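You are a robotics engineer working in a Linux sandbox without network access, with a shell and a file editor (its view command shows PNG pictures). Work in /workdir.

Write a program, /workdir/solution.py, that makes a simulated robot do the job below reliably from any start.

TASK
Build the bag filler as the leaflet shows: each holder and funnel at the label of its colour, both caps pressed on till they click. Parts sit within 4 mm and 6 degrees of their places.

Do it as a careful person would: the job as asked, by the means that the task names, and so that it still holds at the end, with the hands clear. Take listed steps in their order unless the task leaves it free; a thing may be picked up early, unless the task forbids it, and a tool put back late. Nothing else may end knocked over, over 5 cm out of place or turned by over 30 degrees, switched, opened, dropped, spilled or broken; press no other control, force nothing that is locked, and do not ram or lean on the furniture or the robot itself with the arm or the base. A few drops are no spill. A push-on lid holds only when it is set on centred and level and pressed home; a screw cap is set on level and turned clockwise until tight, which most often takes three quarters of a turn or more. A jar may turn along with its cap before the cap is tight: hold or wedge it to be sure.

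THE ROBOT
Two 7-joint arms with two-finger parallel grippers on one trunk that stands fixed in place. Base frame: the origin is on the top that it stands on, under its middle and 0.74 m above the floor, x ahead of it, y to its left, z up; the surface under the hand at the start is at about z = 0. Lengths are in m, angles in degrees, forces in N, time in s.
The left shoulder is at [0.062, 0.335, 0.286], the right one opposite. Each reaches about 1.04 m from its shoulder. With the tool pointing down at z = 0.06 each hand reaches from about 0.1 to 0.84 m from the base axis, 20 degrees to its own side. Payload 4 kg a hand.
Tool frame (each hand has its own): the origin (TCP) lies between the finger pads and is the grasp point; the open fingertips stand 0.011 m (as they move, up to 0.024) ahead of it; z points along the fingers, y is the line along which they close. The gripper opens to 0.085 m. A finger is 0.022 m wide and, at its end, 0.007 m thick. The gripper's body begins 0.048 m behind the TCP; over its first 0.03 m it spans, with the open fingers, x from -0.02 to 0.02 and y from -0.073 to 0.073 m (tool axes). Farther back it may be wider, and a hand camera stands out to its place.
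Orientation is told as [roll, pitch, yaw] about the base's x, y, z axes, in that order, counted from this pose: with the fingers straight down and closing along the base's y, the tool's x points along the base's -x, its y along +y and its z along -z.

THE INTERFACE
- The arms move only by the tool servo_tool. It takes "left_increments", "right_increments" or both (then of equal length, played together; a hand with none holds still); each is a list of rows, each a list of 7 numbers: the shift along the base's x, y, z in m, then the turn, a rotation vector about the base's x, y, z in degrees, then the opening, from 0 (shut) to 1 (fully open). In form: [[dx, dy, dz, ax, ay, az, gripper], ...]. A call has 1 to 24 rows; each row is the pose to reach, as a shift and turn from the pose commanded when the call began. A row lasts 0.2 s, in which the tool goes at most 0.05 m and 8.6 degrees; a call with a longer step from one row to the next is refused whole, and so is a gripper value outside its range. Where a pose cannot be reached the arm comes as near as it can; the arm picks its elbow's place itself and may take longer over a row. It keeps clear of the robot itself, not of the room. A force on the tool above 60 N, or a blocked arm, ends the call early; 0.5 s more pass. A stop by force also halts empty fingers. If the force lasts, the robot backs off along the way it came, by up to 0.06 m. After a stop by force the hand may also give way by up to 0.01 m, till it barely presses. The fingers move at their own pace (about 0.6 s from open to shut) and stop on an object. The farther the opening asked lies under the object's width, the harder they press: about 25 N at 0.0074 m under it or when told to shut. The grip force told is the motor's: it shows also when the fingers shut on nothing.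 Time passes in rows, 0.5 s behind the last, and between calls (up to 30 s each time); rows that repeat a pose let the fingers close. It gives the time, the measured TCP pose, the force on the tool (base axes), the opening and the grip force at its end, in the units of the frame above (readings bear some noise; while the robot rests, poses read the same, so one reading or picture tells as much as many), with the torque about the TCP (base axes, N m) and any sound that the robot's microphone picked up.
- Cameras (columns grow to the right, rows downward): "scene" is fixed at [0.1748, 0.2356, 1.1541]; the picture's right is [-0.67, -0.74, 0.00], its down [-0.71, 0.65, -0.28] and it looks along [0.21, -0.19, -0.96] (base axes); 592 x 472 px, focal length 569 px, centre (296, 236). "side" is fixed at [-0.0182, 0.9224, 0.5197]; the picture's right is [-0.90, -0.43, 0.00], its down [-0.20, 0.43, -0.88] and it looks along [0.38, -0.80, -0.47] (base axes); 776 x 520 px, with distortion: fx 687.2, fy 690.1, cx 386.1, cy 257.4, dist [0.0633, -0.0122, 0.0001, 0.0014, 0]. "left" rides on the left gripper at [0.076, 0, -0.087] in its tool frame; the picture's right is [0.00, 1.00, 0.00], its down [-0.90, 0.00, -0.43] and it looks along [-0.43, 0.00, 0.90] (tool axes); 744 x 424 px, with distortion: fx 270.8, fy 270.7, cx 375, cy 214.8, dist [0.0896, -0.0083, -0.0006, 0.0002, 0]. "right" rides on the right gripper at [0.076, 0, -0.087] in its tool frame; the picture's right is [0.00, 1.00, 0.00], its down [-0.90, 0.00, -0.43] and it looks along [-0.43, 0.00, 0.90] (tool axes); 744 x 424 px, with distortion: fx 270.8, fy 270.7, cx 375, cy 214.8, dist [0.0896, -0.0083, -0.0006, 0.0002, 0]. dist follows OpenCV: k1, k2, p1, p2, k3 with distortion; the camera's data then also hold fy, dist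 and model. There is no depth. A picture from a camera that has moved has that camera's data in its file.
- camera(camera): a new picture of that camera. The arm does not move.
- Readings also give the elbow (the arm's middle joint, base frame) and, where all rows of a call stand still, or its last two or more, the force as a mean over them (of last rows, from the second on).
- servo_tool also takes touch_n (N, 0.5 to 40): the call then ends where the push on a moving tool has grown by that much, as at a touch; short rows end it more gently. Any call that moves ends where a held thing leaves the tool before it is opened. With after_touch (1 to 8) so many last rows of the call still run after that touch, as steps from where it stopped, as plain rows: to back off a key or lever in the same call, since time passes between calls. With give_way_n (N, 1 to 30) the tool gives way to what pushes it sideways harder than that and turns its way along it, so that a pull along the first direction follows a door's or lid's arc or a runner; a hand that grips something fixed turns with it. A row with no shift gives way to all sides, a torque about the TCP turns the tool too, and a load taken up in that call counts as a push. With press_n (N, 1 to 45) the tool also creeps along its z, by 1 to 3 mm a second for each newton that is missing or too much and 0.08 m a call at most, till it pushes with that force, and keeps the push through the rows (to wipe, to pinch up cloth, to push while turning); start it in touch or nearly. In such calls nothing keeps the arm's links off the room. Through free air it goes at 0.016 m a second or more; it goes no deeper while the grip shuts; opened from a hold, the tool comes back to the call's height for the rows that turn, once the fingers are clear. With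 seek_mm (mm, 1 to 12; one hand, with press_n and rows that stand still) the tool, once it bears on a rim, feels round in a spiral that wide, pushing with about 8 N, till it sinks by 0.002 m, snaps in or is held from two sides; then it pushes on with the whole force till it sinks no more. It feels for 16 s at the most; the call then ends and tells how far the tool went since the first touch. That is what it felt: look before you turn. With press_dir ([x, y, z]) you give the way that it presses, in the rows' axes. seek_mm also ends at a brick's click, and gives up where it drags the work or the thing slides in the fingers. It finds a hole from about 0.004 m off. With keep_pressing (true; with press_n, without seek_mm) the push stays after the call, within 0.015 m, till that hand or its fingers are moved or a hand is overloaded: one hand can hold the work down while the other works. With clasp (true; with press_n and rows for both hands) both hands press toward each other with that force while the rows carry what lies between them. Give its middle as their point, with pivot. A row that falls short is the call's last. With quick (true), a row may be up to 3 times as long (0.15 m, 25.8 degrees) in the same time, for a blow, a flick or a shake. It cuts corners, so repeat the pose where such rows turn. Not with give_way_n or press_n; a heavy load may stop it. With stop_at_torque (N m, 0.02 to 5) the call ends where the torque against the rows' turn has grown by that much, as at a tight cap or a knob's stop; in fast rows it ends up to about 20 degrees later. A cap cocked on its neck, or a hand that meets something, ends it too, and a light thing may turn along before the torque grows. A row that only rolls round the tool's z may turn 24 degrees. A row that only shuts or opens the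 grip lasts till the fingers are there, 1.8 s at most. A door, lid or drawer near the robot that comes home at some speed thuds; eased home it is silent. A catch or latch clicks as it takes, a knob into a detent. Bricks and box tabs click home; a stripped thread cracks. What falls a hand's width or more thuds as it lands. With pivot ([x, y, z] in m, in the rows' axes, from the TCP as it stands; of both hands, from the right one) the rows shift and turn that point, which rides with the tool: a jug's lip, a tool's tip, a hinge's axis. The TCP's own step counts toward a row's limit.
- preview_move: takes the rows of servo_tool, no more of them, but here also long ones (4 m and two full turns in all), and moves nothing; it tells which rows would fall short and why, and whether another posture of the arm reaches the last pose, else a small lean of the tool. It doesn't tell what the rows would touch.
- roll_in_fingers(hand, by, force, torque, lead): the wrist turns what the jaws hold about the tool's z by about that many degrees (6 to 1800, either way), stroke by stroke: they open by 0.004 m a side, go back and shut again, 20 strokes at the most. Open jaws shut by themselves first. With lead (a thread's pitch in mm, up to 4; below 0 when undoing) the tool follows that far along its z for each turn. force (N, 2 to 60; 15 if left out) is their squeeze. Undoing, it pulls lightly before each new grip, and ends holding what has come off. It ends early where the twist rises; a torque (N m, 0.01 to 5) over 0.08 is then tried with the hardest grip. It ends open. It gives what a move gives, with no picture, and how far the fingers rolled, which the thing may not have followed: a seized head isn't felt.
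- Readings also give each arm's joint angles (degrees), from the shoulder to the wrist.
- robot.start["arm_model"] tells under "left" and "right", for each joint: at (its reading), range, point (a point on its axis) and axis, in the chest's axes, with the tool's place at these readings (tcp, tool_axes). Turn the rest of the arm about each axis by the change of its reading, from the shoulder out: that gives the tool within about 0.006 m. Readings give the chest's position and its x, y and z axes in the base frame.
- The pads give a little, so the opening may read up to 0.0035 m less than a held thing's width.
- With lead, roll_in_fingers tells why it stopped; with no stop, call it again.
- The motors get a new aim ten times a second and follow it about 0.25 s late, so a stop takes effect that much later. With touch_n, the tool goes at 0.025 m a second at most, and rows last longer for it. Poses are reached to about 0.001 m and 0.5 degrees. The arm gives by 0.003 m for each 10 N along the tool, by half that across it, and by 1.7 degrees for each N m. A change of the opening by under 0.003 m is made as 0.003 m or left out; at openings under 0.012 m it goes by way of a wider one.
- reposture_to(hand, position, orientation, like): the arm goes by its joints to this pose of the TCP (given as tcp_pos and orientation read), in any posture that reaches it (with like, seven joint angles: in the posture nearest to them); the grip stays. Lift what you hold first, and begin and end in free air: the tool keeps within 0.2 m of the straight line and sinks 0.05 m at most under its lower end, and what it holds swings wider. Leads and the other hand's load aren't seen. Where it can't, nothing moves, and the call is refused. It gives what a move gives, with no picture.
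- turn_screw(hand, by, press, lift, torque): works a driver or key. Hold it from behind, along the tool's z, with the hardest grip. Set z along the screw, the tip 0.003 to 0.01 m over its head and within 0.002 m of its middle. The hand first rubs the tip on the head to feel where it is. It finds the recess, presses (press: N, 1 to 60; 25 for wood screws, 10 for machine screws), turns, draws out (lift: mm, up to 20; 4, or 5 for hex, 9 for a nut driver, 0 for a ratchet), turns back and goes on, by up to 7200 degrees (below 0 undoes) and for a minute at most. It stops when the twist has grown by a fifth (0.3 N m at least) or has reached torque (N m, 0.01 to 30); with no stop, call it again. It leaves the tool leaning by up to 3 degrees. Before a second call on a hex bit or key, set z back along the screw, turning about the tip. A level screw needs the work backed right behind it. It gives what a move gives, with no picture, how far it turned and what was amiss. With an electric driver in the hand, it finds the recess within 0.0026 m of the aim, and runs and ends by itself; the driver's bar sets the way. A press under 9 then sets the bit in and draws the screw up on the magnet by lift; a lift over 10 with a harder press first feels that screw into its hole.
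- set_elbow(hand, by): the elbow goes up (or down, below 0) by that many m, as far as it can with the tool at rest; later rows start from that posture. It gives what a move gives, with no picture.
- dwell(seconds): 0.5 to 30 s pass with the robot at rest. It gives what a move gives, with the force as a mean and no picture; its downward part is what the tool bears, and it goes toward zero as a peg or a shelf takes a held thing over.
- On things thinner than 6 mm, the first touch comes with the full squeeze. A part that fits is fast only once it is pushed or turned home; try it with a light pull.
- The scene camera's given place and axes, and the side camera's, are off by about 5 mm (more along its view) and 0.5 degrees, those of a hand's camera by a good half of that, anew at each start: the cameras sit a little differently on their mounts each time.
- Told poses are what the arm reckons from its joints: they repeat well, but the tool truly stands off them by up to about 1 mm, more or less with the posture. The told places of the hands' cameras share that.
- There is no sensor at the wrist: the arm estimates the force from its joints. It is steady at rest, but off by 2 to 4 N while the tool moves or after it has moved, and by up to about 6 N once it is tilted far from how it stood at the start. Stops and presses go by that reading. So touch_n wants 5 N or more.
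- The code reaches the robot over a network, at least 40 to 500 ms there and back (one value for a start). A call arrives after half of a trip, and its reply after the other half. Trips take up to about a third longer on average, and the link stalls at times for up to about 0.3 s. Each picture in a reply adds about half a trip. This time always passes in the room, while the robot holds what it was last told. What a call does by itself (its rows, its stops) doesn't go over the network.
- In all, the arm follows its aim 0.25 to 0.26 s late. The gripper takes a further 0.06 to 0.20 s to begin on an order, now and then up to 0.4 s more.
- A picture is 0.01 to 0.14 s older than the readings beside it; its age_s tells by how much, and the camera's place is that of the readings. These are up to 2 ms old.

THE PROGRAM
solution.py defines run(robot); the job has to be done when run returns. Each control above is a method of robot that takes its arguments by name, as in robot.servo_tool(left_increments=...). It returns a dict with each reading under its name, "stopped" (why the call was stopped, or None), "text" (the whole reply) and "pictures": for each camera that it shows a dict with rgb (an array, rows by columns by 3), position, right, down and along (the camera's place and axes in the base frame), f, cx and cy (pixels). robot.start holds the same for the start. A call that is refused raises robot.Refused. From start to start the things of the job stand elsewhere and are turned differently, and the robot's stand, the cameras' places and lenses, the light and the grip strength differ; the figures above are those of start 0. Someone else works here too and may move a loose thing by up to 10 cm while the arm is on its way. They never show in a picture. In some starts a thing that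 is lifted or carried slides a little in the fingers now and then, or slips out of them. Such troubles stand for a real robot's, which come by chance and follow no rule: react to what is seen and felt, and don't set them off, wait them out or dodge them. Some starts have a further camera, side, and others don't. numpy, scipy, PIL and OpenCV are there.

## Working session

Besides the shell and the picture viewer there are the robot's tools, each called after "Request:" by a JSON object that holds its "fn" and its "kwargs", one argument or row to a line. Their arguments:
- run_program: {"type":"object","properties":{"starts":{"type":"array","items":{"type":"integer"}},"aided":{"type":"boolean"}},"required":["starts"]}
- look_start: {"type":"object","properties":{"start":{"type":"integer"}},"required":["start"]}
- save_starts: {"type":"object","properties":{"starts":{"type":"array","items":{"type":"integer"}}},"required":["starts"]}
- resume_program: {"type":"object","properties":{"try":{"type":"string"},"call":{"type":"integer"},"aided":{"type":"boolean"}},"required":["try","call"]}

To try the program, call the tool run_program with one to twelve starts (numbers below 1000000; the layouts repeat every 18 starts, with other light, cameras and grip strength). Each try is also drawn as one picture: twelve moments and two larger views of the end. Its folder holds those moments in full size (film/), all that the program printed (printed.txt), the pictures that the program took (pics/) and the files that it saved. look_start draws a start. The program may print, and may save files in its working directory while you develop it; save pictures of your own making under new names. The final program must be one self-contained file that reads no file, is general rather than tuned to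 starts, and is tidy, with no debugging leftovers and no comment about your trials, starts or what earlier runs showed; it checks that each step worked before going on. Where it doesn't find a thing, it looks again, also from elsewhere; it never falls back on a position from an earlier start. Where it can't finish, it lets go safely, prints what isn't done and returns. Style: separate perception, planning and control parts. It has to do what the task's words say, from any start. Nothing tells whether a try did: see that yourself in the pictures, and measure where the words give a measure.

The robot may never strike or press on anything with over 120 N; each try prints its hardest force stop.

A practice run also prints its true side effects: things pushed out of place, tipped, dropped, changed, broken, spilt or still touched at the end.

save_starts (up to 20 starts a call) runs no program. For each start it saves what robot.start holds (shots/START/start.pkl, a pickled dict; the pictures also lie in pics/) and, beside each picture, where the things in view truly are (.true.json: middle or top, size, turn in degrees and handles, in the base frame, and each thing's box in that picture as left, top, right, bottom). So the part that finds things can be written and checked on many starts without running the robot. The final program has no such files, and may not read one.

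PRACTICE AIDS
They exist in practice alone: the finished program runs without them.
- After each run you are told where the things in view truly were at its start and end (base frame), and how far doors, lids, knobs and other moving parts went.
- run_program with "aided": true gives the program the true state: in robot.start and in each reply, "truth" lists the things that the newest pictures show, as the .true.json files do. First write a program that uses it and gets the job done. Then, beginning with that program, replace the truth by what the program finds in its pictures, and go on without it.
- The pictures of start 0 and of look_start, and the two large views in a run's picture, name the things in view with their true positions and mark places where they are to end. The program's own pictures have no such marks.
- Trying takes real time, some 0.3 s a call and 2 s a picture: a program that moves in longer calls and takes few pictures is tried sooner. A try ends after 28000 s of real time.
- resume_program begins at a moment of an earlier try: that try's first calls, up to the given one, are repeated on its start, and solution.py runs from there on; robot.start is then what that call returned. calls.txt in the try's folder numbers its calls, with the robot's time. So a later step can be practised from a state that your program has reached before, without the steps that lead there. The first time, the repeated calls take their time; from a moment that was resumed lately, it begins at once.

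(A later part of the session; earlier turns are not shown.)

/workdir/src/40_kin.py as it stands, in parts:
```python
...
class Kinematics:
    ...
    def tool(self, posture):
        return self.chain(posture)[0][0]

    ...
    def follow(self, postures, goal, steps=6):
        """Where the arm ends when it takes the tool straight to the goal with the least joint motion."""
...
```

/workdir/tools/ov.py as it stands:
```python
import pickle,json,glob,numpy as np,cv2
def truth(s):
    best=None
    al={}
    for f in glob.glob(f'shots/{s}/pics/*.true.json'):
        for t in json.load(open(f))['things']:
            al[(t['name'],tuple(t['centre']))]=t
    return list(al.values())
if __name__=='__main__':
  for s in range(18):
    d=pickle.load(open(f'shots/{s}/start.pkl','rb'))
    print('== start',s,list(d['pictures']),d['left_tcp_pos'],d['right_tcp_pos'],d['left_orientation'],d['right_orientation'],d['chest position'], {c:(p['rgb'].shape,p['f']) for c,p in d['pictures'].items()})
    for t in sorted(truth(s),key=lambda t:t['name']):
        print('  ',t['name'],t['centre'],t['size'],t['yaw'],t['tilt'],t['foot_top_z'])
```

```bash
cd /workdir; cat src/00_head.py src/40_kin.py
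```

```text
"""Builds the bag filler: holders, uprights, deck, caps, funnels and stoppers, in the leaflet's order.

The file has five parts: geometry, the models of the things, perception (pictures -> poses),
planning (poses -> grasps and arm paths) and control (the moves, their checks and the job itself).
Lengths are in m, angles in degrees, and a pose is a 4 x 4 matrix in the robot's base frame.
"""
import itertools
from dataclasses import dataclass, field

import cv2
import numpy as np
from scipy import ndimage
from scipy.spatial.transform import Rotation

# ======================================================================================================
# Geometry
# ======================================================================================================

X, Y, Z = np.eye(3)


def shift(x=0.0, y=0.0, z=0.0):
    pose = np.eye(4)
    pose[:3, 3] = x, y, z
    return pose


def turn(axis, degrees):
    pose = np.eye(4)
    pose[:3, :3] = Rotation.from_rotvec(np.asarray(axis, float) * np.radians(degrees)).as_matrix()
    return pose


def frame(x_axis, y_axis, z_axis, origin):
    pose = np.eye(4)
    pose[:3] = np.column_stack([x_axis, y_axis, z_axis, origin])
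    return pose


def inverse(pose):
    result = np.eye(4)
    result[:3, :3] = pose[:3, :3].T
    result[:3, 3] = -pose[:3, :3].T @ pose[:3, 3]
    return result


def carry(pose, points):
    """Points given in the pose's frame, in the frame outside."""
    return np.asarray(points) @ pose[:3, :3].T + pose[:3, 3]


def unit(vectors):
    return vectors / np.maximum(np.linalg.norm(vectors, axis=-1, keepdims=True), 1e-12)


def nudged(pose, step):
    """The pose shifted by step[:3] and turned about its own origin by step[3:] (radians, outer axes)."""
    result = pose.copy()
    result[:3, :3] = Rotation.from_rotvec(step[3:]).as_matrix() @ pose[:3, :3]
    result[:3, 3] += step[:3]
    return result


def step_between(start, end):
    """The step for which nudged(start, step) is end."""
    return np.r_[end[:3, 3] - start[:3, 3], Rotation.from_matrix(end[:3, :3] @ start[:3, :3].T).as_rotvec()]


def angle_between(a, b):
    return np.degrees(np.arccos(np.clip(unit(a) @ unit(b), -1, 1)))


def heading(direction):
    return np.degrees(np.arctan2(direction[1], direction[0]))


def level_direction(degrees):
    return np.array([np.cos(np.radians(degrees)), np.sin(np.radians(degrees)), 0.0])


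@dataclass
class Solid:
    """A box with rounded upright corners; with corners as large as it is wide, a cylinder."""
    pose: np.ndarray
    half: tuple
    corner: float = 0.0

    def moved(self, pose):
        return Solid(pose @ self.pose, self.half, self.corner)


def box(xs, ys, zs):
    spans = np.array([xs, ys, zs], float)
    return Solid(shift(*spans.mean(1)), tuple(np.ptp(spans, axis=1) / 2))


def cylinder(radius, zs, x=0.0, y=0.0):
    return Solid(shift(x, y, np.mean(zs)), (radius, radius, np.ptp(zs) / 2), radius)


def distance_to(solids, points, reach=0.12):
    """Signed distance from each point to the nearest solid; at most reach."""
    flat = points.reshape(-1, 3)
    nearest = np.full(len(flat), reach)
    low, high = flat.min(0) - reach, flat.max(0) + reach
    for solid in solids:
        axes, middle = solid.pose[:3, :3], solid.pose[:3, 3]
        extent = np.abs(axes) @ solid.half
        if (middle + extent < low).any() or (middle - extent > high).any():
            continue
        x, y, z = np.abs(axes.T @ (flat - middle).T) - np.array(solid.half)[:, None]
        x, y = x + solid.corner, y + solid.corner
        side = np.hypot(np.maximum(x, 0), np.maximum(y, 0)) + np.minimum(np.maximum(x, y), 0) - solid.corner
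        gap = np.hypot(np.maximum(side, 0), np.maximum(z, 0)) + np.minimum(np.maximum(side, z), 0)
        np.minimum(nearest, gap, out=nearest)
    return nearest.reshape(points.shape[:-1])


# ======================================================================================================
# Planning: the arm's kinematics and its room
# ======================================================================================================

HANDS = ("left", "right")
TOOL_DOWN = np.diag([-1.0, 1.0, -1.0, 1.0])
CAMERA_MOUNT = frame(Y, unit(np.array([-0.903, 0, -0.429])), unit(np.array([-0.429, 0, 0.903])), (0.076, 0, -0.087))
FULL_OPENING = 0.085
UPPER_ARM, FOREARM, WRIST_TO_TCP = 0.4208, 0.3143, 0.3095
JOINT_LOW = np.array([-172, -123, -172, 10, -172, 5, -172])
JOINT_HIGH = np.array([172, 123, 172, 144, 172, 115, 172])
JOINT_RESERVE = np.array([6, 4, 6, 1.5, 6, 4, 6])
SWIVELS = (-75, -55, -40, -25, 0, 25, 40, 55, 75)


def fingertip_lead(opening):
    """How far the fingertips stand ahead of the TCP: the fingers swing on links as they close."""
    return np.sqrt(0.0575 ** 2 - (opening / 2 - 0.0057) ** 2) - 0.0328


def finger_spheres(opening):
    """The pads of both fingers as rows of x, y, z and radius in the tool frame."""
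    tip, inner = fingertip_lead(opening), opening / 2
    return np.array([(x, side * (inner + radius), tip - back, radius)
                     for side in (-1, 1)
                     for back, radius in ((0.003, 0.0037), (0.011, 0.0045), (0.02, 0.0055), (0.031, 0.007))
                     for x in (radius - 0.0115, 0, 0.0115 - radius)])


def hand_spheres(opening):
    """The gripper behind its pads, with the wrist and the cameras."""
    tip, inner = fingertip_lead(opening), opening / 2
    knuckle = 0.063 - 0.012 * (1 - opening / FULL_OPENING)
    links = [(inner + 0.009, tip - 0.045, 0.012), (inner + 0.022, tip - 0.052, 0.011),
             ((inner + 0.022 + knuckle) / 2, tip - 0.073, 0.012), (knuckle, tip - 0.094, 0.013),
             (inner / 2 + 0.011, tip / 2 - 0.063, 0.013), (0.035, -0.085, 0.018)]
    rows = [(x, side * y, z, radius) for y, z, radius in links for side in (-1, 1) for x in (-0.007, 0.007)]
    rows += [(0, 0, -0.087, 0.024), (0, 0, -0.11, 0.043), (0, 0, -0.145, 0.048), (0, 0, -0.185, 0.048),
             (0, 0, -0.225, 0.046), (0, 0, -0.265, 0.046),
             (0.082, 0, -0.098, 0.023), (0.052, 0, -0.112, 0.015), (-0.038, 0, -0.103, 0.022),
             (0.057, -0.027, -0.158, 0.026), (0.057, 0, -0.158, 0.026), (0.057, 0.027, -0.158, 0.026)]
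    return np.array(rows)


def gripper_spheres(opening):
    return np.vstack([finger_spheres(opening), hand_spheres(opening)])


def spheres_at(poses, spheres):
    """The spheres' middles for each of the poses."""
    return spheres[:, :3] @ poses[:, :3, :3].transpose(0, 2, 1) + poses[:, None, :3, 3]


def sphere_gaps(solids, poses, spheres):
    """For each pose, the least gap between the spheres and the solids."""
    return (distance_to(solids, spheres_at(np.asarray(poses), spheres)) - spheres[:, 3]).min(1)


class Kinematics:
    """One arm. Postures are rows of seven joint angles, as the robot reads them."""

    LINK_RADII = np.array([0.052, 0.052, 0.052, 0.055, 0.055, 0.05, 0.046, 0.045, 0.045, 0.045])

    def __init__(self, hand):
        side = 1 if hand == "left" else -1
        self.shoulder = np.array([0.06, 0.33 * side, 0.2859])
        self.signs = np.array([-side, 1, side, 1, side, 1, side])
        self.offsets = [self.shoulder, 0 * X, 0.0118 * side * Y, UPPER_ARM * Z, -0.0128 * side * Y,
                        FOREARM * Z, -0.0003 * side * Y]
        self.column = cylinder(0.05, (0, 0.33), *self.shoulder[:2])

    def chain(self, postures):
        """Tool poses, and a point on and the direction of each joint's axis."""
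        angles = np.radians(np.atleast_2d(postures) * self.signs)
        count = len(angles)
        axes, place = np.tile(np.eye(3), (count, 1, 1)), np.zeros((count, 3))
        points, directions = np.zeros((2, count, 7, 3))
        for joint, offset in enumerate(self.offsets):
            about, first, second = (1, 2, 0) if joint % 2 else (2, 0, 1)
            place = place + axes @ offset
            points[:, joint], directions[:, joint] = place, axes[:, :, about] * self.signs[joint]
            cos, sin = np.cos(angles[:, joint, None]), np.sin(angles[:, joint, None])
            a, b = axes[:, :, first].copy(), axes[:, :, second].copy()
            axes[:, :, first], axes[:, :, second] = cos * a + sin * b, cos * b - sin * a
        tools = np.tile(np.eye(4), (count, 1, 1))
        tools[:, :3, :3] = axes * [-1, -1, 1]
        tools[:, :3, 3] = place + WRIST_TO_TCP * axes[:, :, 2]
        return tools, points, directions

    def tool(self, posture):
        return self.chain(posture)[0][0]

    def links(self, postures):
        """Tool poses, and the middles of the spheres that cover the arm from the shoulder to the wrist."""
        tools, points, directions = self.chain(postures)
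        shoulder, elbow, wrist = points[:, 1], points[:, 3], points[:, 5]
        spheres = [shoulder + share * (elbow - shoulder) for share in (0.25, 0.5, 0.75)]
        spheres += [elbow + side * directions[:, 3] for side in (-0.022, 0.022)]
        spheres += [elbow + share * (wrist - elbow) for share in (0.25, 0.5, 0.75)]
        spheres += [wrist + side * directions[:, 5] for side in (-0.015, 0.015)]
        return tools, np.stack(spheres, 1)

    def follow(self, postures, goal, steps=6):
        """Where the arm ends when it takes the tool straight to the goal with the least joint motion."""
        postures = np.array(np.atleast_2d(postures), float)
        for left in list(range(steps, 0, -1)) + [1, 1, 1]:
            tools, points, directions = self.chain(postures)
            miss = np.hstack([goal[..., :3, 3] - tools[:, :3, 3], Rotation.from_matrix(
                goal[..., :3, :3] @ tools[:, :3, :3].transpose(0, 2, 1)).as_rotvec()])
            jacobian = np.concatenate([np.cross(directions, tools[:, None, :3, 3] - points), directions], 2)
            weights = np.linalg.solve(jacobian.transpose(0, 2, 1) @ jacobian + 1e-5 * np.eye(6), miss[..., None])
            postures += np.degrees(np.clip(jacobian @ weights / left, -0.5, 0.5))[..., 0]
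        return postures, (np.linalg.norm(miss, axis=1) < 0.001) & in_range(postures)

    def track(self, posture, poses):
        """The postures in which the arm takes the tool through closely spaced poses, as far as it gets."""
        postures = []
        for pose in poses:
            posture, good = self.follow(posture, pose, steps=1)
            if not good[0]:
                break
            postures.append(posture[0])
        return np.reshape(postures, (-1, 7))

    def postures(self, goal, swivels=SWIVELS):
        """Postures within the joints' ranges that put the tool at the goal, for some swivels of the elbow."""
        to_wrist = goal[:3, 3] - WRIST_TO_TCP * goal[:3, 2] - self.shoulder
        span = np.linalg.norm(to_wrist)
        if not 0.23 < span < 0.735:
            return np.zeros((0, 7))
        bend = np.arccos((span ** 2 - UPPER_ARM ** 2 - FOREARM ** 2) / (2 * UPPER_ARM * FOREARM))
        along = (span ** 2 + UPPER_ARM ** 2 - FOREARM ** 2) / (2 * span)
        aside = unit(np.cross(Z, to_wrist))
        above = np.cross(to_wrist / span, aside)
        guesses = []
        for swivel in np.radians(swivels):
            elbow = along * to_wrist / span + np.sqrt(UPPER_ARM ** 2 - along ** 2) * (
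                np.cos(swivel) * above + np.sin(swivel) * aside)
            upper, fore = unit(elbow), unit(to_wrist - elbow)
            hinge = unit(np.cross(upper, fore))
            shoulder = np.column_stack([np.cross(hinge, upper), hinge, upper])
            wrist = np.array([np.cross(hinge, fore), hinge, fore]) @ goal[:3, :3] * [-1, -1, 1]
            guesses += [np.r_[self._ball_angles(shoulder, flip), bend, self._ball_angles(wrist, 1)] for flip in (1, -1)]
        postures, good = self.follow(np.degrees(guesses) * self.signs, goal, steps=1)
        return postures[good & in_range(postures, JOINT_RESERVE)]

    @staticmethod
    def _ball_angles(axes, flip):
        return (np.arctan2(flip * axes[1, 2], flip * axes[0, 2]), flip * np.arccos(np.clip(axes[2, 2], -1, 1)),
                np.arctan2(flip * axes[2, 1], -flip * axes[2, 0]))

    def solids(self, posture):
        """The whole arm as an obstacle."""
        tools, middles = self.links(posture)
        hand = gripper_spheres(FULL_OPENING)
        hand = hand[(hand[:, 3] > 0.02) | (hand[:, 0] == 0)]
        balls = list(zip(middles[0], self.LINK_RADII + 0.015)) + list(zip(carry(tools[0], hand[:, :3]), hand[:, 3] + 0.02))
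        return [self.column] + [Solid(shift(*middle), (radius,) * 3, radius) for middle, radius in balls]


class Space:
    """What one arm, with the spheres that ride on its tool, has to keep clear of."""

    LINK_GAP, LEAST_LINK_GAP = 0.022, 0.006

    def __init__(self, arm, solids, riders, gap=0.018):
        self.arm, self.solids, self.riders, self.gap = arm, solids, riders, gap

    def link_gaps(self, postures):
        return (distance_to(self.solids, self.arm.links(postures)[1]) - self.arm.LINK_RADII).min(1)

    def gaps(self, postures):
        """For each posture, the least gap of the links and the least gap of what rides on the tool."""
        tools, middles = self.arm.links(postures)
        points = np.hstack([middles, spheres_at(tools, self.riders)])
        outside = distance_to(self.solids, points) - np.r_[self.arm.LINK_RADII, self.riders[:, 3]]
        links, riders = np.split(outside, [middles.shape[1]], axis=1)
        points = points[:, middles.shape[1]:]
        own = distance_to([self.arm.column], points)
        for sphere in range(3):
            own = np.minimum(own, np.linalg.norm(points - middles[:, sphere, None], axis=2) - 0.06)
        return links.min(1), np.minimum(riders, own - self.riders[:, 3]).min(1)

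    def clear_along(self, postures):
        """Whether a run of postures is free. Near an end that is tight it may be as tight as that end."""
        gone = np.r_[0, np.cumsum(np.abs(np.diff(postures, axis=0)).max(1))]
        for gaps, wanted in zip(self.gaps(postures), (self.LINK_GAP, self.gap)):
            allowed = np.minimum(gaps[0] + 0.0003 * gone, gaps[-1] + 0.0003 * (gone[-1] - gone)) - 0.002
            if (gaps < np.minimum(wanted, allowed)).any():
                return False
        return True

    def passable(self, start, end):
        return all(self.clear_along(joint_line(start, end, spacing)) for spacing in (10.0, 2.0))

    def lead_on(self, postures, onward, gap):
        """Which of the postures let the tool go on through the onward poses, the links clear by gap."""
        good = self.link_gaps(postures) > gap
        for pose in onward:
            postures, reached = self.arm.follow(postures, pose)
            good &= reached & (self.link_gaps(postures) > gap)
        return good

    def postures(self, goal, onward=()):
        postures = self.arm.postures(goal)
        return postures[self.lead_on(postures, onward, self.LINK_GAP)] if len(postures) else postures

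    def route(self, start, goal, onward=(), seed=0):
        """Closely spaced postures from start to a goal pose or a goal posture; None if none are found."""
        if np.ndim(goal) == 1:
            ends = np.array([goal], float)
        else:
            line = pose_line(self.arm.tool(start), goal, 0.015, 3.0)
            run = self.arm.track(start, line)
            if len(run) == len(line) and self.lead_on(run[-1:], onward, self.LINK_GAP * 0.7)[0] \
                    and self.clear_along(np.vstack([start, run])):
                return run
            ends = self.postures(goal, onward)
        for end in sorted(ends, key=lambda posture: joint_travel(posture, start))[:3]:
            corners = self._search(start, end, np.random.default_rng(seed))
            if corners:
                return np.vstack([joint_line(a, b, 3.0)[1:] for a, b in zip(corners, corners[1:])])
        return None

    def _search(self, start, end, chance):
        """Grows a tree of free postures from either end till they meet; gives the corners of the path."""
        if self.passable(start, end):
            return [start, end]
        lowest_aim = max(min(-self.arm.tool(posture)[2, 2] for posture in (start, end)) - 0.25, -0.2)
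        trees = [([start], [None]), ([end], [None])]
        for attempt in range(400):
            aim = start + chance.uniform() * (end - start) + chance.normal(0, chance.uniform(5, 45), 7)
            (nodes, parents), others = trees[attempt % 2], trees[1 - attempt % 2]
            near = np.argmin(joint_travel(np.array(nodes), aim))
            aim = nodes[near] + (aim - nodes[near]) * min(1, 45 / joint_travel(aim, nodes[near]))
            aim = np.clip(aim, JOINT_LOW + 3 * JOINT_RESERVE, JOINT_HIGH - JOINT_RESERVE)
            if -self.arm.tool(aim)[2, 2] < lowest_aim or not self._free(aim) or not self.passable(nodes[near], aim):
                continue
            nodes.append(aim)
            parents.append(near)
            for other in np.argsort(joint_travel(np.array(others[0]), aim))[:2]:
                if self.passable(aim, others[0][other]):
                    corners = self._branch(nodes, parents, len(nodes) - 1)[::-1] + self._branch(*others, other)
                    return self._shortened(corners[::-1] if attempt % 2 else corners)
        return None

    def _free(self, posture):
        links, riders = self.gaps(posture)
        return links[0] > self.LINK_GAP and riders[0] > self.gap

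    @staticmethod
    def _branch(nodes, parents, index):
        return [] if index is None else [nodes[index]] + Space._branch(nodes, parents, parents[index])

    def _shortened(self, corners):
        for _ in range(3):
            index = 1
            while index < len(corners) - 1:
                before, here, after = corners[index - 1:index + 2]
                if self.passable(before, after):
                    del corners[index]
                    continue
                nearer = (before + 3 * here + after) / 5
                if self._free(nearer) and self.passable(before, nearer) and self.passable(nearer, after):
                    corners[index] = nearer
                index += 1
        return corners

    def safe_drift(self, posture, route):
        """How many of the route's tool poses the arm can run through while it picks its elbow itself."""
        run = self.arm.track(posture, self.arm.chain(route)[0])
        if not len(run):
            return 0
        planned = route[:len(run)]
        floor = np.minimum(self.link_gaps(planned) - 0.004, 2 * self.LEAST_LINK_GAP)
        good = (self.link_gaps(run) > floor) & (np.abs(run - planned).max(1) < 32)
        return len(run) if good.all() else int(np.argmin(good))


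def in_range(postures, reserve=0):
    return ((postures > JOINT_LOW + reserve) & (postures < JOINT_HIGH - reserve)).all(-1)


def joint_travel(a, b):
    return np.linalg.norm((a - b) * [1, 1, 1, 1, 0.7, 0.7, 0.5], axis=-1)


def joint_line(start, end, spacing):
    return np.linspace(start, end, int(np.abs(end - start).max() / spacing) + 2)


def pose_line(start, end, metres, degrees):
    """Poses after start, up to end, in equal steps no longer than given."""
    step = step_between(start, end)
    count = int(max(np.linalg.norm(step[:3]) / metres, np.degrees(np.linalg.norm(step[3:])) / degrees)) + 1
    return [nudged(start, step * (index + 1) / count) for index in range(count)]
```

```bash
cd /workdir; cat src/60_hand.py tools/mock.py tools/explib3.py tools/exp_show.py; cat view/m.txt | tail -40
```

```text
# ======================================================================================================
# Control: one hand
# ======================================================================================================

class Setback(Exception):
    """A step did not work out; the job looks again and goes on from what it then sees."""


class Link:
    """The robot, and its newest readings."""

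    def __init__(self, robot):
        self.robot, self.readings = robot, robot.start

    def call(self, control, **arguments):
        self.readings = getattr(self.robot, control)(**arguments)
        return self.readings


class Hand:
    ROW_METRES, ROW_DEGREES, MOST_ROWS = 0.036, 6.5, 23

    def __init__(self, link, name):
        self.link, self.name, self.arm = link, name, Kinematics(name)
        self.asked_opening = FULL_OPENING
        self.lost_load = False

    def read(self, what):
        return self.link.readings[f"{self.name}_{what}"]

    @property
    def pose(self):
        pose = shift(*self.read("tcp_pos"))
        pose[:3, :3] = Rotation.from_euler("xyz", self.read("orientation"), degrees=True).as_matrix()
        return pose @ TOOL_DOWN

    @property
    def posture(self):
        return np.array(self.read("joint angles"))

    @property
    def opening(self):
        return self.read("grip_width")

    def is_at(self, goal, metres=0.004, degrees=2.0):
        miss = step_between(self.pose, goal)
        return np.linalg.norm(miss[:3]) < metres and np.degrees(np.linalg.norm(miss[3:])) < degrees

    def _note(self, reply):
        stopped = reply["stopped"] or ""
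        self.lost_load |= "left the tool" in stopped
        return stopped

    def servo(self, steps, **options):
        """Plays rows given as steps from the commanded pose; gives the reason of a stop, or ''."""
        grip = float(np.clip(self.asked_opening / FULL_OPENING, 0, 1))
        rows = [[*map(float, step[:3]), *map(float, np.degrees(step[3:])), grip] for step in steps]
        return self._note(self.link.call("servo_tool", **{f"{self.name}_increments": rows}, **options))

    def glide(self, poses, **options):
        """Takes the tool through the poses, one row each."""
        for first in range(0, len(poses), self.MOST_ROWS):
            start, piece = self.pose, list(poses[first:first + self.MOST_ROWS])
            stopped = self.servo([step_between(start, pose) for pose in piece + piece[-1:]], **options)
            if stopped:
                return stopped
        return ""

    def move(self, goal, row=0.02, **options):
        """Takes the tool straight to the goal."""
        return self.glide(pose_line(self.pose, goal, row, 4.0), **options)

    def settle_at(self, goal):
        """Takes the tool to a near goal, as exactly as the arm can."""
        for _ in range(3):
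            if self.is_at(goal, 0.0004, 0.25):
                break
            if self.move(goal):
                raise Setback(f"the {self.name} hand was stopped on its way")

    def set_opening(self, opening):
        self.asked_opening = opening
        self.servo([np.zeros(6)] * 2)

    def reposture(self, posture):
        goal = self.arm.tool(posture)
        angles = Rotation.from_matrix((goal @ TOOL_DOWN)[:3, :3]).as_euler("xyz", degrees=True)
        try:
            return self._note(self.link.call("reposture_to", hand=self.name, position=goal[:3, 3].tolist(),
                                             orientation=angles.tolist(), like=posture.tolist()))
        except self.link.robot.Refused as refusal:
            return str(refusal)

    def _rows_along(self, route):
        """The tool poses of a route, thinned out to what the arm covers in one row each."""
        rows, last = [], self.pose
        poses = [pose for a, b in itertools.pairwise([last, *self.arm.chain(route)[0]])
                 for pose in pose_line(a, b, self.ROW_METRES / 2, self.ROW_DEGREES / 2)]
        for pose, following in zip(poses, poses[1:] + [None]):
            step = None if following is None else step_between(last, following)
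            if step is None or np.linalg.norm(step[:3]) > self.ROW_METRES \
                    or np.degrees(np.linalg.norm(step[3:])) > self.ROW_DEGREES:
                rows.append(pose)
                last = pose
        return rows

    def _run(self, space, route, arrived):
        """Runs a route, putting the elbow back on it where it has drifted. False where the arm was stopped."""
        done = 0
        while done < len(route):
            count = space.safe_drift(self.posture, route[done:])
            if count:
                done += count
                if self.glide(self._rows_along(route[done - count:done])):
                    return False
            else:
                ahead = range(min(done + 10, len(route)), done, -1)
                done = next((end for end in ahead if space.passable(self.posture, route[end - 1])), done + 1)
            drifted = np.abs(self.posture - route[done - 1]).max() > 6 and not (done == len(route) and arrived())
            if (drifted or not count) and self.reposture(route[done - 1]):
                return False
        return True

    def travel(self, space, goal, onward=()):
        """Goes to a pose (or a posture) through free air, ending so that the onward poses can be reached."""
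        def arrived():
            if np.ndim(goal) == 1:
                return np.abs(self.arm.links(self.posture)[1] - self.arm.links(goal)[1]).max() < 0.04
            return self.is_at(goal) and space.lead_on(self.posture, onward, space.LEAST_LINK_GAP)[0]

        for attempt in range(4):
            if arrived():
                return True
            route = space.route(self.posture, goal, onward, seed=attempt)
            if route is None:
                return False
            self._run(space, route, arrived)
            if self.lost_load:
                raise Setback(f"what the {self.name} hand carried has slipped out")
        return arrived()

import pickle,numpy as np,sys
from scipy.spatial.transform import Rotation
from ov import truth
class Mock:
    class Refused(Exception): pass
    def __init__(s,n,M):
        s.M=M;s.start=pickle.load(open(f'/workdir/shots/{n}/start.pkl','rb'));s.start['truth']=truth(n);s.o=dict(s.start);s.k={h:M['Kinematics'](h) for h in ('left','right')}
    def set(s,h,q):
        T=s.k[h].tool(q);s.o=dict(s.o);s.o[h+'_joint angles']=list(q);s.o[h+'_tcp_pos']=list(T[:3,3].round(4));s.o[h+'_orientation']=list(Rotation.from_matrix((T@s.M['TOOL_DOWN'])[:3,:3]).as_euler('xyz',degrees=True).round(2));return s.o
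    def reposture_to(s,hand,position,orientation,like): return s.set(hand,np.array(like))
    def servo_tool(s,**kw):
        for h in s.k:
            if h+'_increments' in kw:
                r=np.array(kw[h+'_increments'][-1]);q=np.array(s.o[h+'_joint angles']);T=s.M['nudged'](s.k[h].tool(q),np.r_[r[:3],np.radians(r[3:6])])
                q,ok=s.k[h].follow(q,T)
                if not ok[0]: print('MOCK: out of range',q.round())
                s.set(h,q[0])
        return s.o
    def camera(s,camera): print('MOCK snap',camera);return {'pictures':{camera:None}}
if __name__=='__main__':
    import runpy,os
    M=runpy.run_path('solution.py');m=Mock(int(sys.argv[1]),M);os.chdir('/tmp');M['run'](m)
import pickle,time
def tpose(t): return shift(*t['centre'])@turn(Z,t['yaw'])
def truth_solids(things):
    s=[box((-1,1),(-1,1.5),(-0.1,0)),box((0.26,1),(-1,1.5),(0.659,0.68)),box((0.68,1),(-1,1.5),(0,1)),box((-1,1),(-1,-0.65),(0,1)),
       box((-0.11,0.075),(-0.055,0.055),(0,0.135)),Solid(shift(-0.085,0,0.44)@turn(Y,-12.4),(0.03,0.03,0.33),0.03)]
    for t in things:
        if 'leaflet' in t['name']: s.append(Solid(shift(*t['centre'])@turn(Y,36)@shift(0.05),(0.055,0.21,0.165)))
        elif t['tilt']>30: s.append(cylinder(0.05,(0,0.06),*t['centre'][:2]))
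        else: s.append(Solid(tpose(t),tuple(np.array(t['size'])/2)))
    return s
def view_pose(target,dist,az,lean,beta=10):
    R=turn(Z,az)@turn(Y,-lean)@TOOL_DOWN;C=R@CAMERA_MOUNT
    ray=C[:3,2]*np.cos(np.radians(beta))-C[:3,1]*np.sin(np.radians(beta))
    return shift(*(np.array(target)-dist*ray-C[:3,3]))@R
PARK={'left':np.array([-60.,-12,0,124,0,68,0]),'right':np.array([-15.,-12,0,124,0,68,0])}
class LogLink(Link):
    def call(s,c,**a):
        t=s.readings['time'];o=super().call(c,**a)
        h=a.get('hand') or ('left' if 'left_increments' in a else 'right')
        print(' ',c[:5],h,len(a.get(h+'_increments',[])),round(o['time']-t,1),o[h+'_tcp_pos'],np.round(o[h+'_joint angles']).astype(int),'F',o[h+'_force'],o[h+'_grip_width'],(o['stopped'] or '')[:90],{k:v for k,v in o.items() if k not in s.robot.start and 'allow' not in k and 'mean' not in k and 'stopped' not in k} or '')
        return o
class Rig:
    def __init__(s,robot):
        s.r=robot;s.link=LogLink(robot);s.h={h:Hand(s.link,h) for h in HANDS};s.things=list(robot.start['truth']);s.log=[];s.load={h:np.zeros((0,4)) for h in HANDS};s.near=False
    def space(s,h):
        o=s.h[HANDS[h=='left']];os=o.arm.solids(o.posture)
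        return Space(s.h[h].arm,truth_solids(s.things)+(os[:12] if s.near else os),np.vstack([gripper_spheres(s.h[h].opening),s.load[h]]))
    def travel(s,h,T,onward=()):
        sp=s.space(h)
        if np.ndim(T)==2 and sphere_gaps(sp.solids,[T],sp.riders)[0]<0.012: return False
        return s.h[h].travel(sp,T,onward)
    def snap(s,h,tag):
        o=s.r.camera(camera=h);s.log.append(dict(tag=tag,hand=h,pic=o['pictures'][h],truth=o.get('truth'),tools={k:s.h[k].pose for k in HANDS},w={k:s.h[k].opening for k in HANDS}))
    def save(s): pickle.dump(s.log,open('log.pkl','wb'))
    def find(s,name,i=0): return [t for t in s.things if t['name']==name][i]
def run(robot):
    g=Rig(robot)
    def show(h,t,tag,z,yaw,w,zc,L):
        oh=HANDS[h=='left'];a=g.h[h]
        T=shift(*t['centre'][:2],z)@turn(Z,yaw)@TOOL_DOWN;H=shift(z=0.26-z)@T
        g.things.remove(t)
        assert g.travel(h,H,[T])
        a.set_opening(w+0.025);a.move(T);a.settle_at(T);a.set_opening(0);a.move(H)
        g.load[h]=np.array([(0,0,zz,0.03) for zz in np.linspace(0,L-0.025,5)])
        sg=1 if h=='left' else -1
        P=np.array([0.33,0.17*sg,0.24]);S=shift(*P)@turn(Z,180)@TOOL_DOWN
        Q=a.arm.postures(S,(75*sg,));assert g.travel(h,Q[np.argmin(joint_travel(Q,a.posture))])
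        g.snap(h,tag+'_held');g.near=True
        for d,az,lean in itertools.product((0.17,),(0,-20,20),(70,60)):
            if g.travel(oh,view_pose(P+[0,0,zc],d,-az*sg+90*sg,lean)):
                g.snap(oh,tag+'_side')
                a.move(shift(*P)@turn(Z,70)@shift(*-P)@S);g.snap(oh,tag+'_side');a.move(S)
                a.move(shift(*P)@turn(X,-25*sg)@shift(*-P)@S);g.snap(oh,tag+'_under');a.move(S)
                assert g.travel(oh,PARK[oh]);break
        g.save();g.near=False
        assert g.travel(h,H,[T])
        a.move(shift(z=0.01)@T);a.move(shift(z=-0.004)@T,touch_n=6);a.set_opening(w+0.025);a.move(H);a.set_opening(0.085);g.load[h]=np.zeros((0,4))
        g.things.append(t)
    assert g.travel('left',PARK['left'])
    show('right',g.find('red funnel'),'funnel',0.092,180,0.059,-0.04,0.084)
    show('right',g.find('stopper',0),'stopper',0.092,180,0.018,-0.045,0.084)
    assert g.travel('right',PARK['right'])
    show('left',g.find('locking cap',1),'cap',0.038,93,0.023,-0.02,0.03)
    show('left',g.find('upright',1),'upright',0.128,183,0.012,-0.07,0.12)
  servo left 24 0.0 [np.float64(0.2726), np.float64(0.3537), np.float64(0.2559)] [  5  -9  -4 126  11  65  55] F [0.0, 0.0, 0.0] 0.0853  
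  servo left 24 0.0 [np.float64(0.1969), np.float64(0.4825), np.float64(0.2663)] [-25 -13  16 125   6  68   6] F [0.0, 0.0, 0.0] 0.0853  
  servo left 8 0.0 [np.float64(0.1631), np.float64(0.506), np.float64(0.2703)] [-33 -14  21 125   5  68  -9] F [0.0, 0.0, 0.0] 0.0853  
  servo right 21 0.0 [np.float64(0.3065), np.float64(-0.2329), np.float64(0.2923)] [ 68  13  68 105 -15  88  88] F [0.0, 0.0, 0.0] 0.0853  
  repos right 0 0.0 [np.float64(0.3068), np.float64(-0.2327), np.float64(0.2923)] [ 74  17  78 105 -18  90  94] F [0.0, 0.0, 0.0] 0.0853  
  servo right 5 0.0 [np.float64(0.3363), np.float64(-0.2349), np.float64(0.2805)] [ 69  25  83 104 -25  91  80] F [0.0, 0.0, 0.0] 0.0853  
  repos right 0 0.0 [np.float64(0.4346), np.float64(-0.274), np.float64(0.2607)] [ 61  51 106 102 -48  97  53] F [0.0, 0.0, 0.0] 0.0853  
  servo right 2 0.0 [np.float64(0.445), np.float64(-0.28), np.float64(0.26)] [ 60  52 107 101 -49  96  49] F [0.0, 0.0, 0.0] 0.0853  
  servo right 2 0.0 [np.float64(0.445), np.float64(-0.28), np.float64(0.26)] [ 60  52 107 101 -49  96  49] F [0.0, 0.0, 0.0] 0.0853  
  servo right 10 0.0 [np.float64(0.445), np.float64(-0.28), np.float64(0.092)] [ 56  65  92 117 -67  81  59] F [0.0, 0.0, 0.0] 0.0853  
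  servo right 2 0.0 [np.float64(0.445), np.float64(-0.28), np.float64(0.092)] [ 56  65  92 117 -67  81  59] F [0.0, 0.0, 0.0] 0.0853  
  servo right 10 0.0 [np.float64(0.445), np.float64(-0.28), np.float64(0.26)] [ 60  52 107 101 -49  96  49] F [0.0, 0.0, 0.0] 0.0853  
Traceback (most recent call last):
  File "/workdir/tools/mock.py", line 22, in <module>
    M=runpy.run_path('solution.py');m=Mock(int(sys.argv[1]),M);os.chdir('/tmp');M['run'](m)
                                                                                ~~~~~~~~^^^
  File "solution.py", line 617, in run
    show('right',g.find('red funnel'),'funnel',0.092,180,0.059,-0.04,0.084)
    ~~~~^^^^^^^^^^^^^^^^^^^^^^^^^^^^^^^^^^^^^^^^^^^^^^^^^^^^^^^^^^^^^^^^^^^
  File "solution.py", line 604, in show
    Q=a.arm.postures(S,(75*sg,));assert g.travel(h,Q[np.argmin(joint_travel(Q,a.posture))])
                                        ~~~~~~~~^^^^^^^^^^^^^^^^^^^^^^^^^^^^^^^^^^^^^^^^^^^
AssertionError
```

View /workdir/start0/pics/000_side.png

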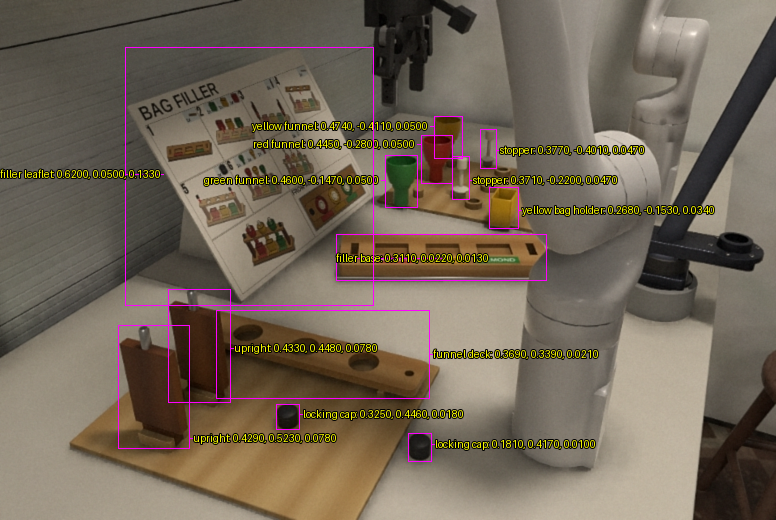

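```bash
cd /workdir; head -60 view/ov.txt; cat tools/ov.py tools/mont.py; ls runs/004_start0 runs/005_start0 runs/005_start0/pics; python3 -c "
import json;print(json.dumps(json.load(open('shots/0/pics/000_scene.true.json'))if 0 else 0))"; ls shots/0 shots/0/pics
```

```text
== start 0 ['scene', 'right', 'left', 'side'] [0.3747, 0.0412, 0.2712] [0.2889, -0.2412, 0.3431] [-0.1, -0.1, 0.1] [0.1, 0.0, 0.0] [-0.0001, -0.0, 0.2859] {'scene': ((472, 592, 3), 569.4), 'right': ((424, 744, 3), 270.8), 'left': ((424, 744, 3), 270.8), 'side': ((520, 776, 3), 687.2)}
   filler base [0.311, 0.022, 0.013] [0.33, 0.11, 0.026] -154.0 0 [0.0, 0.026]
   filler leaflet [0.62, 0.05, 0.133] [0.42, 0.193, 0.265] -90.0 0 [0.0, 0.265]
   funnel deck [0.369, 0.339, 0.021] [0.308, 0.058, 0.01] 3.0 0 [0.016, 0.026]
   green bag holder [0.177, -0.281, 0.032] [0.052, 0.036, 0.052] -143.0 12 [0.0, 0.064]
   green funnel [0.46, -0.147, 0.05] [0.059, 0.059, 0.084] -177.0 0 [0.008, 0.092]
   locking cap [0.181, 0.417, 0.01] [0.023, 0.023, 0.019] -152.0 0 [0.0, 0.019]
   locking cap [0.325, 0.446, 0.018] [0.023, 0.023, 0.019] 8.0 0 [0.008, 0.027]
   red bag holder [0.178, -0.361, 0.032] [0.052, 0.036, 0.052] 162.0 13 [0.0, 0.064]
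   red funnel [0.445, -0.28, 0.05] [0.059, 0.059, 0.084] -90.0 0 [0.008, 0.092]
   stopper [0.371, -0.22, 0.047] [0.031, 0.031, 0.078] 149.0 0 [0.008, 0.086]
   stopper [0.377, -0.401, 0.047] [0.031, 0.031, 0.078] 105.0 0 [0.008, 0.086]
   stopper [0.292, -0.382, 0.047] [0.031, 0.031, 0.078] 25.0 0 [0.008, 0.086]
   upright [0.429, 0.523, 0.078] [0.012, 0.058, 0.14] -87.0 0 [0.008, 0.148]
   upright [0.433, 0.448, 0.078] [0.012, 0.058, 0.14] -87.0 0 [0.008, 0.148]
   yellow bag holder [0.268, -0.153, 0.034] [0.052, 0.036, 0.052] 94.0 0 [0.008, 0.06]
   yellow funnel [0.474, -0.411, 0.05] [0.059, 0.059, 0.084] -32.0 0 [0.008, 0.092]
== start 1 ['scene', 'right', 'left', 'side'] [0.4302, 0.1628, 0.2528] [0.4879, -0.2395, 0.2256] [0.0, 0.0, 0.0] [0.1, 0.0, 0.1] [-0.0, 0.0001, 0.2856] {'scene': ((472, 592, 3), 548.0), 'right': ((424, 744, 3), 270.8), 'left': ((424, 744, 3), 270.8), 'side': ((520, 776, 3), 636.4)}
   filler base [0.284, 0.156, 0.013] [0.33, 0.11, 0.026] 34.0 0 [0.0, 0.026]
   filler leaflet [0.621, 0.153, 0.133] [0.42, 0.193, 0.265] -91.0 0 [0.0, 0.265]
   funnel deck [0.336, 0.394, 0.021] [0.308, 0.058, 0.01] 7.0 0 [0.016, 0.026]
   green bag holder [0.218, -0.157, 0.034] [0.052, 0.036, 0.052] -47.0 0 [0.008, 0.06]
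   green funnel [0.439, -0.044, 0.05] [0.059, 0.059, 0.084] 126.0 0 [0.008, 0.092]
   locking cap [0.224, 0.598, 0.018] [0.023, 0.023, 0.019] -47.0 0 [0.008, 0.027]
   locking cap [0.191, 0.516, 0.018] [0.023, 0.023, 0.019] 112.0 0 [0.008, 0.027]
   red bag holder [0.193, -0.261, 0.034] [0.052, 0.036, 0.052] -113.0 0 [0.008, 0.06]
   red funnel [0.432, -0.172, 0.05] [0.059, 0.059, 0.084] -90.0 0 [0.008, 0.092]
   stopper [0.415, -0.237, 0.047] [0.031, 0.031, 0.078] -36.0 0 [0.008, 0.086]
   stopper [0.491, -0.322, 0.039] [0.031, 0.031, 0.078] -127.0 0 [0.0, 0.078]
   stopper [0.497, -0.122, 0.047] [0.031, 0.031, 0.078] -148.0 0 [0.008, 0.086]
   upright [0.385, 0.581, 0.078] [0.012, 0.058, 0.14] -83.0 0 [0.008, 0.148]
   upright [0.393, 0.506, 0.078] [0.012, 0.058, 0.14] -83.0 0 [0.008, 0.148]
   yellow bag holder [0.264, -0.046, 0.034] [0.052, 0.036, 0.052] 25.0 0 [0.008, 0.06]
   yellow funnel [0.321, -0.305, 0.05] [0.059, 0.059, 0.084] 42.0 0 [0.008, 0.092]
== start 2 ['scene', 'right', 'left', 'side'] [0.3553, 0.1231, 0.2244] [0.5481, -0.2649, 0.2243] [0.0, 0.0, 0.1] [0.0, 0.0, 0.0] [0.0001, 0.0, 0.2856] {'scene': ((472, 592, 3), 526.2), 'right': ((424, 744, 3), 270.8), 'left': ((424, 744, 3), 270.8), 'side': ((520, 776, 3), 569.8)}
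   filler base [0.309, 0.108, 0.013] [0.33, 0.11, 0.026] -95.0 0 [0.0, 0.026]
   filler leaflet [0.57, 0.1, 0.133] [0.42, 0.193, 0.265] -90.0 0 [0.0, 0.265]
   funnel deck [0.3, 0.345, 0.021] [0.308, 0.058, 0.01] 0.0 0 [0.016, 0.026]
   green bag holder [0.172, -0.247, 0.034] [0.052, 0.036, 0.052] -161.0 0 [0.008, 0.06]
   green funnel [0.395, -0.142, 0.05] [0.059, 0.059, 0.084] -90.0 0 [0.008, 0.092]
   locking cap [0.189, 0.576, 0.013] [0.023, 0.023, 0.019] 84.0 25 [0.0, 0.027]
   locking cap [0.32, 0.491, 0.018] [0.023, 0.023, 0.019] 97.0 0 [0.008, 0.027]
   red bag holder [0.227, -0.323, 0.034] [0.052, 0.036, 0.052] 171.0 0 [0.008, 0.06]
   red funnel [0.395, -0.23, 0.05] [0.059, 0.059, 0.084] -90.0 0 [0.008, 0.092]
   stopper [0.231, -0.108, 0.047] [0.031, 0.031, 0.078] -157.0 0 [0.008, 0.086]
   stopper [0.529, -0.209, 0.013] [0.031, 0.031, 0.078] 126.0 97 [-0.009, 0.035]
   stopper [0.308, -0.305, 0.047] [0.031, 0.031, 0.078] 157.0 0 [0.008, 0.086]
   upright [0.37, 0.525, 0.078] [0.012, 0.058, 0.14] -90.0 0 [0.008, 0.148]
   upright [0.37, 0.45, 0.078] [0.012, 0.058, 0.14] -90.0 0 [0.008, 0.148]
   yellow bag holder [0.153, -0.125, 0.034] [0.052, 0.036, 0.052] -45.0 0 [0.008, 0.06]
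   yellow funnel [0.42, -0.347, 0.05] [0.059, 0.059, 0.084] 96.0 0 [0.008, 0.092]
== start 3 ['scene', 'right', 'left', 'side'] [0.5351, 0.0981, 0.2254] [0.2753, -0.2562, 0.3283] [0.0, -0.1, 0.2] [0.1, 0.1, 0.1] [0.0001, 0.0001, 0.2858] {'scene': ((472, 592, 3), 601.8), 'right': ((424, 744, 3), 270.8), 'left': ((424, 744, 3), 270.8), 'side': ((520, 776, 3), 546.9)}
   filler base [0.288, 0.03, 0.013] [0.33, 0.11, 0.026] -172.0 0 [0.0, 0.026]
   filler leaflet [0.612, 0.086, 0.133] [0.42, 0.193, 0.265] -89.0 0 [0.0, 0.265]
   funnel deck [0.324, 0.292, 0.021] [0.308, 0.058, 0.01] 5.0 0 [0.016, 0.026]
   green bag holder [0.231, -0.24, 0.034] [0.052, 0.036, 0.052] 76.0 0 [0.008, 0.06]
   green funnel [0.368, -0.153, 0.05] [0.059, 0.059, 0.084] 108.0 0 [0.008, 0.092]
   locking cap [0.208, 0.491, 0.018] [0.023, 0.023, 0.019] -160.0 0 [0.008, 0.027]
   locking cap [0.19, 0.406, 0.018] [0.023, 0.023, 0.019] -13.0 0 [0.008, 0.027]
   red bag holder [0.191, -0.335, 0.034] [0.052, 0.036, 0.052] 23.0 0 [0.008, 0.06]
import pickle,json,glob,numpy as np,cv2
def truth(s):
    best=None
    al={}
    for f in glob.glob(f'shots/{s}/pics/*.true.json'):
        for t in json.load(open(f))['things']:
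            al[(t['name'],tuple(t['centre']))]=t
    return list(al.values())
if __name__=='__main__':
  for s in range(18):
    d=pickle.load(open(f'shots/{s}/start.pkl','rb'))
    print('== start',s,list(d['pictures']),d['left_tcp_pos'],d['right_tcp_pos'],d['left_orientation'],d['right_orientation'],d['chest position'], {c:(p['rgb'].shape,p['f']) for c,p in d['pictures'].items()})
    for t in sorted(truth(s),key=lambda t:t['name']):
        print('  ',t['name'],t['centre'],t['size'],t['yaw'],t['tilt'],t['foot_top_z'])
import sys,cv2,numpy as np
def mont(ims,cols,w=None):
    if w: ims=[cv2.resize(i,(w,int(i.shape[0]*w/i.shape[1])),interpolation=cv2.INTER_AREA if w<i.shape[1] else cv2.INTER_CUBIC) for i in ims]
    H=max(i.shape[0] for i in ims);W=max(i.shape[1] for i in ims)
    rows=(len(ims)+cols-1)//cols
    o=np.zeros((rows*H,cols*W,3),np.uint8)
    for k,i in enumerate(ims):
        o[k//cols*H:k//cols*H+i.shape[0],k%cols*W:k%cols*W+i.shape[1]]=i
    return o
if __name__=='__main__':
    out,cols,w=sys.argv[1],int(sys.argv[2]),int(sys.argv[3])
    ims=[]
    for f in sys.argv[4:]:
        i=cv2.imread(f); cv2.putText(i,f[-34:],(3,14),0,0.5,(0,255,255),1); ims.append(i)
    cv2.imwrite(out,mont(ims,cols,w or None))
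runs/004_start0:
calls.txt
film
film.png
log.pkl
pics
printed.txt
solution.py

runs/005_start0:
calls.txt
film
film.png
log.pkl
pics
printed.txt
solution.py

runs/005_start0/pics:
000_left.json
000_left.png
000_right.json
000_right.png
000_scene.json
000_scene.png
000_side.json
000_side.png
014_right.json
014_right.png
019_right.json
019_right.png
021_right.json
021_right.png
027_left.json
027_left.png
038_right.json
038_right.png
043_right.json
043_right.png
046_right.json
046_right.png
048_left.json
048_left.png
065_left.json
065_left.png
070_left.json
070_left.png
079_left.json
079_left.png
094_left.json
094_left.png
099_left.json
099_left.png
103_left.json
103_left.png
109_right.json
109_right.png
0
shots/0:
pics
start.pkl

shots/0/pics:
000_left.json
000_left.png
000_left.true.json
000_right.json
000_right.png
000_right.true.json
000_scene.json
000_scene.png
000_scene.true.json
000_side.json
000_side.png
000_side.true.json
```

```bash
cd /workdir; cat > tools/mock.py <<'EOF'
import pickle,numpy as np,sys
from scipy.spatial.transform import Rotation
from ov import truth
class Mock:
    class Refused(Exception): pass
    def __init__(s,n,M):
        s.M=M;s.start=pickle.load(open(f'/workdir/shots/{n}/start.pkl','rb'));s.start['truth']=truth(n);s.o=dict(s.start);s.k={h:M['Kinematics'](h) for h in ('left','right')}
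    def set(s,h,q):
        T=s.k[h].tool(q);s.o=dict(s.o);s.o[h+'_joint angles']=[float(v) for v in q];s.o[h+'_tcp_pos']=T[:3,3].round(4).tolist();s.o[h+'_orientation']=Rotation.from_matrix((T@s.M['TOOL_DOWN'])[:3,:3]).as_euler('xyz',degrees=True).round(2).tolist();return s.o
    def reposture_to(s,hand,position,orientation,like): return s.set(hand,np.array(like))
    def servo_tool(s,**kw):
        for h in s.k:
            if h+'_increments' in kw:
                q=np.array(s.o[h+'_joint angles']);T0=s.k[h].tool(q)
                for r in np.array(kw[h+'_increments']):
                    q,ok=s.k[h].follow(q,s.M['nudged'](T0,np.r_[r[:3],np.radians(r[3:6])]),steps=2);q=q[0]
                    if not ok[0]: print('MOCK: out of range',q.round())
                s.set(h,q)
        return s.o
    def camera(s,camera): print('MOCK snap',camera);return {'pictures':{camera:None}}
if __name__=='__main__':
    import runpy,os
    M=runpy.run_path('solution.py');m=Mock(int(sys.argv[1]),M);os.chdir('/tmp');M['run'](m)
EOF
sed -i "s/Q=a.arm.postures(S,(75\*sg,));assert g.travel(h,Q\[np.argmin(joint_travel(Q,a.posture))\])/Q=a.arm.postures(S,(75*sg,55*sg,40*sg));print(Q.round(),g.space(h).gaps(Q));Q=Q[g.space(h).link_gaps(Q)>0.03];assert g.travel(h,Q[np.argmin(joint_travel(Q,a.posture))])/" tools/exp_show.py
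cat src/00_head.py src/40_kin.py src/60_hand.py tools/explib3.py tools/exp_show.py > solution.py; time python3 tools/mock.py 0 > view/m.txt 2>&1; tail -50 view/m.txt | cut -c1-200
```

```text
  servo left 24 0.0 [0.2726, 0.3537, 0.2559] [  2  -9  -6 126  11  64  56] F [0.0, 0.0, 0.0] 0.0853  
  servo left 24 0.0 [0.1969, 0.4825, 0.2663] [-27 -12  14 125   6  68   6] F [0.0, 0.0, 0.0] 0.0853  
  servo left 8 0.0 [0.1631, 0.506, 0.2703] [-35 -13  19 125   5  68  -8] F [0.0, 0.0, 0.0] 0.0853  
  servo right 21 0.0 [0.3065, -0.2329, 0.2923] [ 70  14  71 105 -16  89  90] F [0.0, 0.0, 0.0] 0.0853  
  repos right 0 0.0 [0.3068, -0.2327, 0.2923] [ 74  17  78 105 -18  90  94] F [0.0, 0.0, 0.0] 0.0853  
  servo right 5 0.0 [0.3363, -0.2349, 0.2805] [ 69  25  83 104 -25  91  80] F [0.0, 0.0, 0.0] 0.0853  
  repos right 0 0.0 [0.4346, -0.274, 0.2607] [ 61  51 106 102 -48  97  53] F [0.0, 0.0, 0.0] 0.0853  
  servo right 2 0.0 [0.445, -0.28, 0.26] [ 60  52 107 101 -49  96  49] F [0.0, 0.0, 0.0] 0.0853  
  servo right 2 0.0 [0.445, -0.28, 0.26] [ 60  52 107 101 -49  96  49] F [0.0, 0.0, 0.0] 0.0853  
  servo right 10 0.0 [0.445, -0.28, 0.092] [ 56  66  93 117 -67  81  59] F [0.0, 0.0, 0.0] 0.0853  
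  servo right 2 0.0 [0.445, -0.28, 0.092] [ 56  66  93 117 -67  81  59] F [0.0, 0.0, 0.0] 0.0853  
  servo right 10 0.0 [0.445, -0.28, 0.26] [ 60  52 107 101 -49  96  49] F [0.0, 0.0, 0.0] 0.0853  
[[ -24.   54. -110.  113.   50.   92.  -95.]
 [ 152.  -55.   68.  116.   49.   92.  -95.]
 [ -30.   41.  -99.  113.   42.   79.  -82.]
 [ 145.  -41.   77.  116.   41.   79.  -81.]
 [ -32.   31.  -90.  112.   33.   71.  -70.]
 [ 142.  -30.   85.  116.   32.   70.  -69.]] (array([ 0.05586787,  0.05719573, -0.01322301, -0.01350411, -0.03040503,
       -0.03172486]), array([0.072, 0.072, 0.072, 0.072, 0.072, 0.072]))
Traceback (most recent call last):
  File "/workdir/tools/mock.py", line 23, in <module>
    M=runpy.run_path('solution.py');m=Mock(int(sys.argv[1]),M);os.chdir('/tmp');M['run'](m)
                                                                                ~~~~~~~~^^^
  File "solution.py", line 617, in run
    show('right',g.find('red funnel'),'funnel',0.092,180,0.059,-0.04,0.084)
    ~~~~^^^^^^^^^^^^^^^^^^^^^^^^^^^^^^^^^^^^^^^^^^^^^^^^^^^^^^^^^^^^^^^^^^^
  File "solution.py", line 604, in show
    Q=a.arm.postures(S,(75*sg,55*sg,40*sg));print(Q.round(),g.space(h).gaps(Q));Q=Q[g.space(h).link_gaps(Q)>0.03];assert g.travel(h,Q[np.argmin(joint_travel(Q,a.posture))])
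                                                                                                                         ~~~~~~~~^^^^^^^^^^^^^^^^^^^^^^^^^^^^^^^^^^^^^^^^^^^
AssertionError
real	0m1.460s
user	0m1.353s
sys	0m0.100s
```

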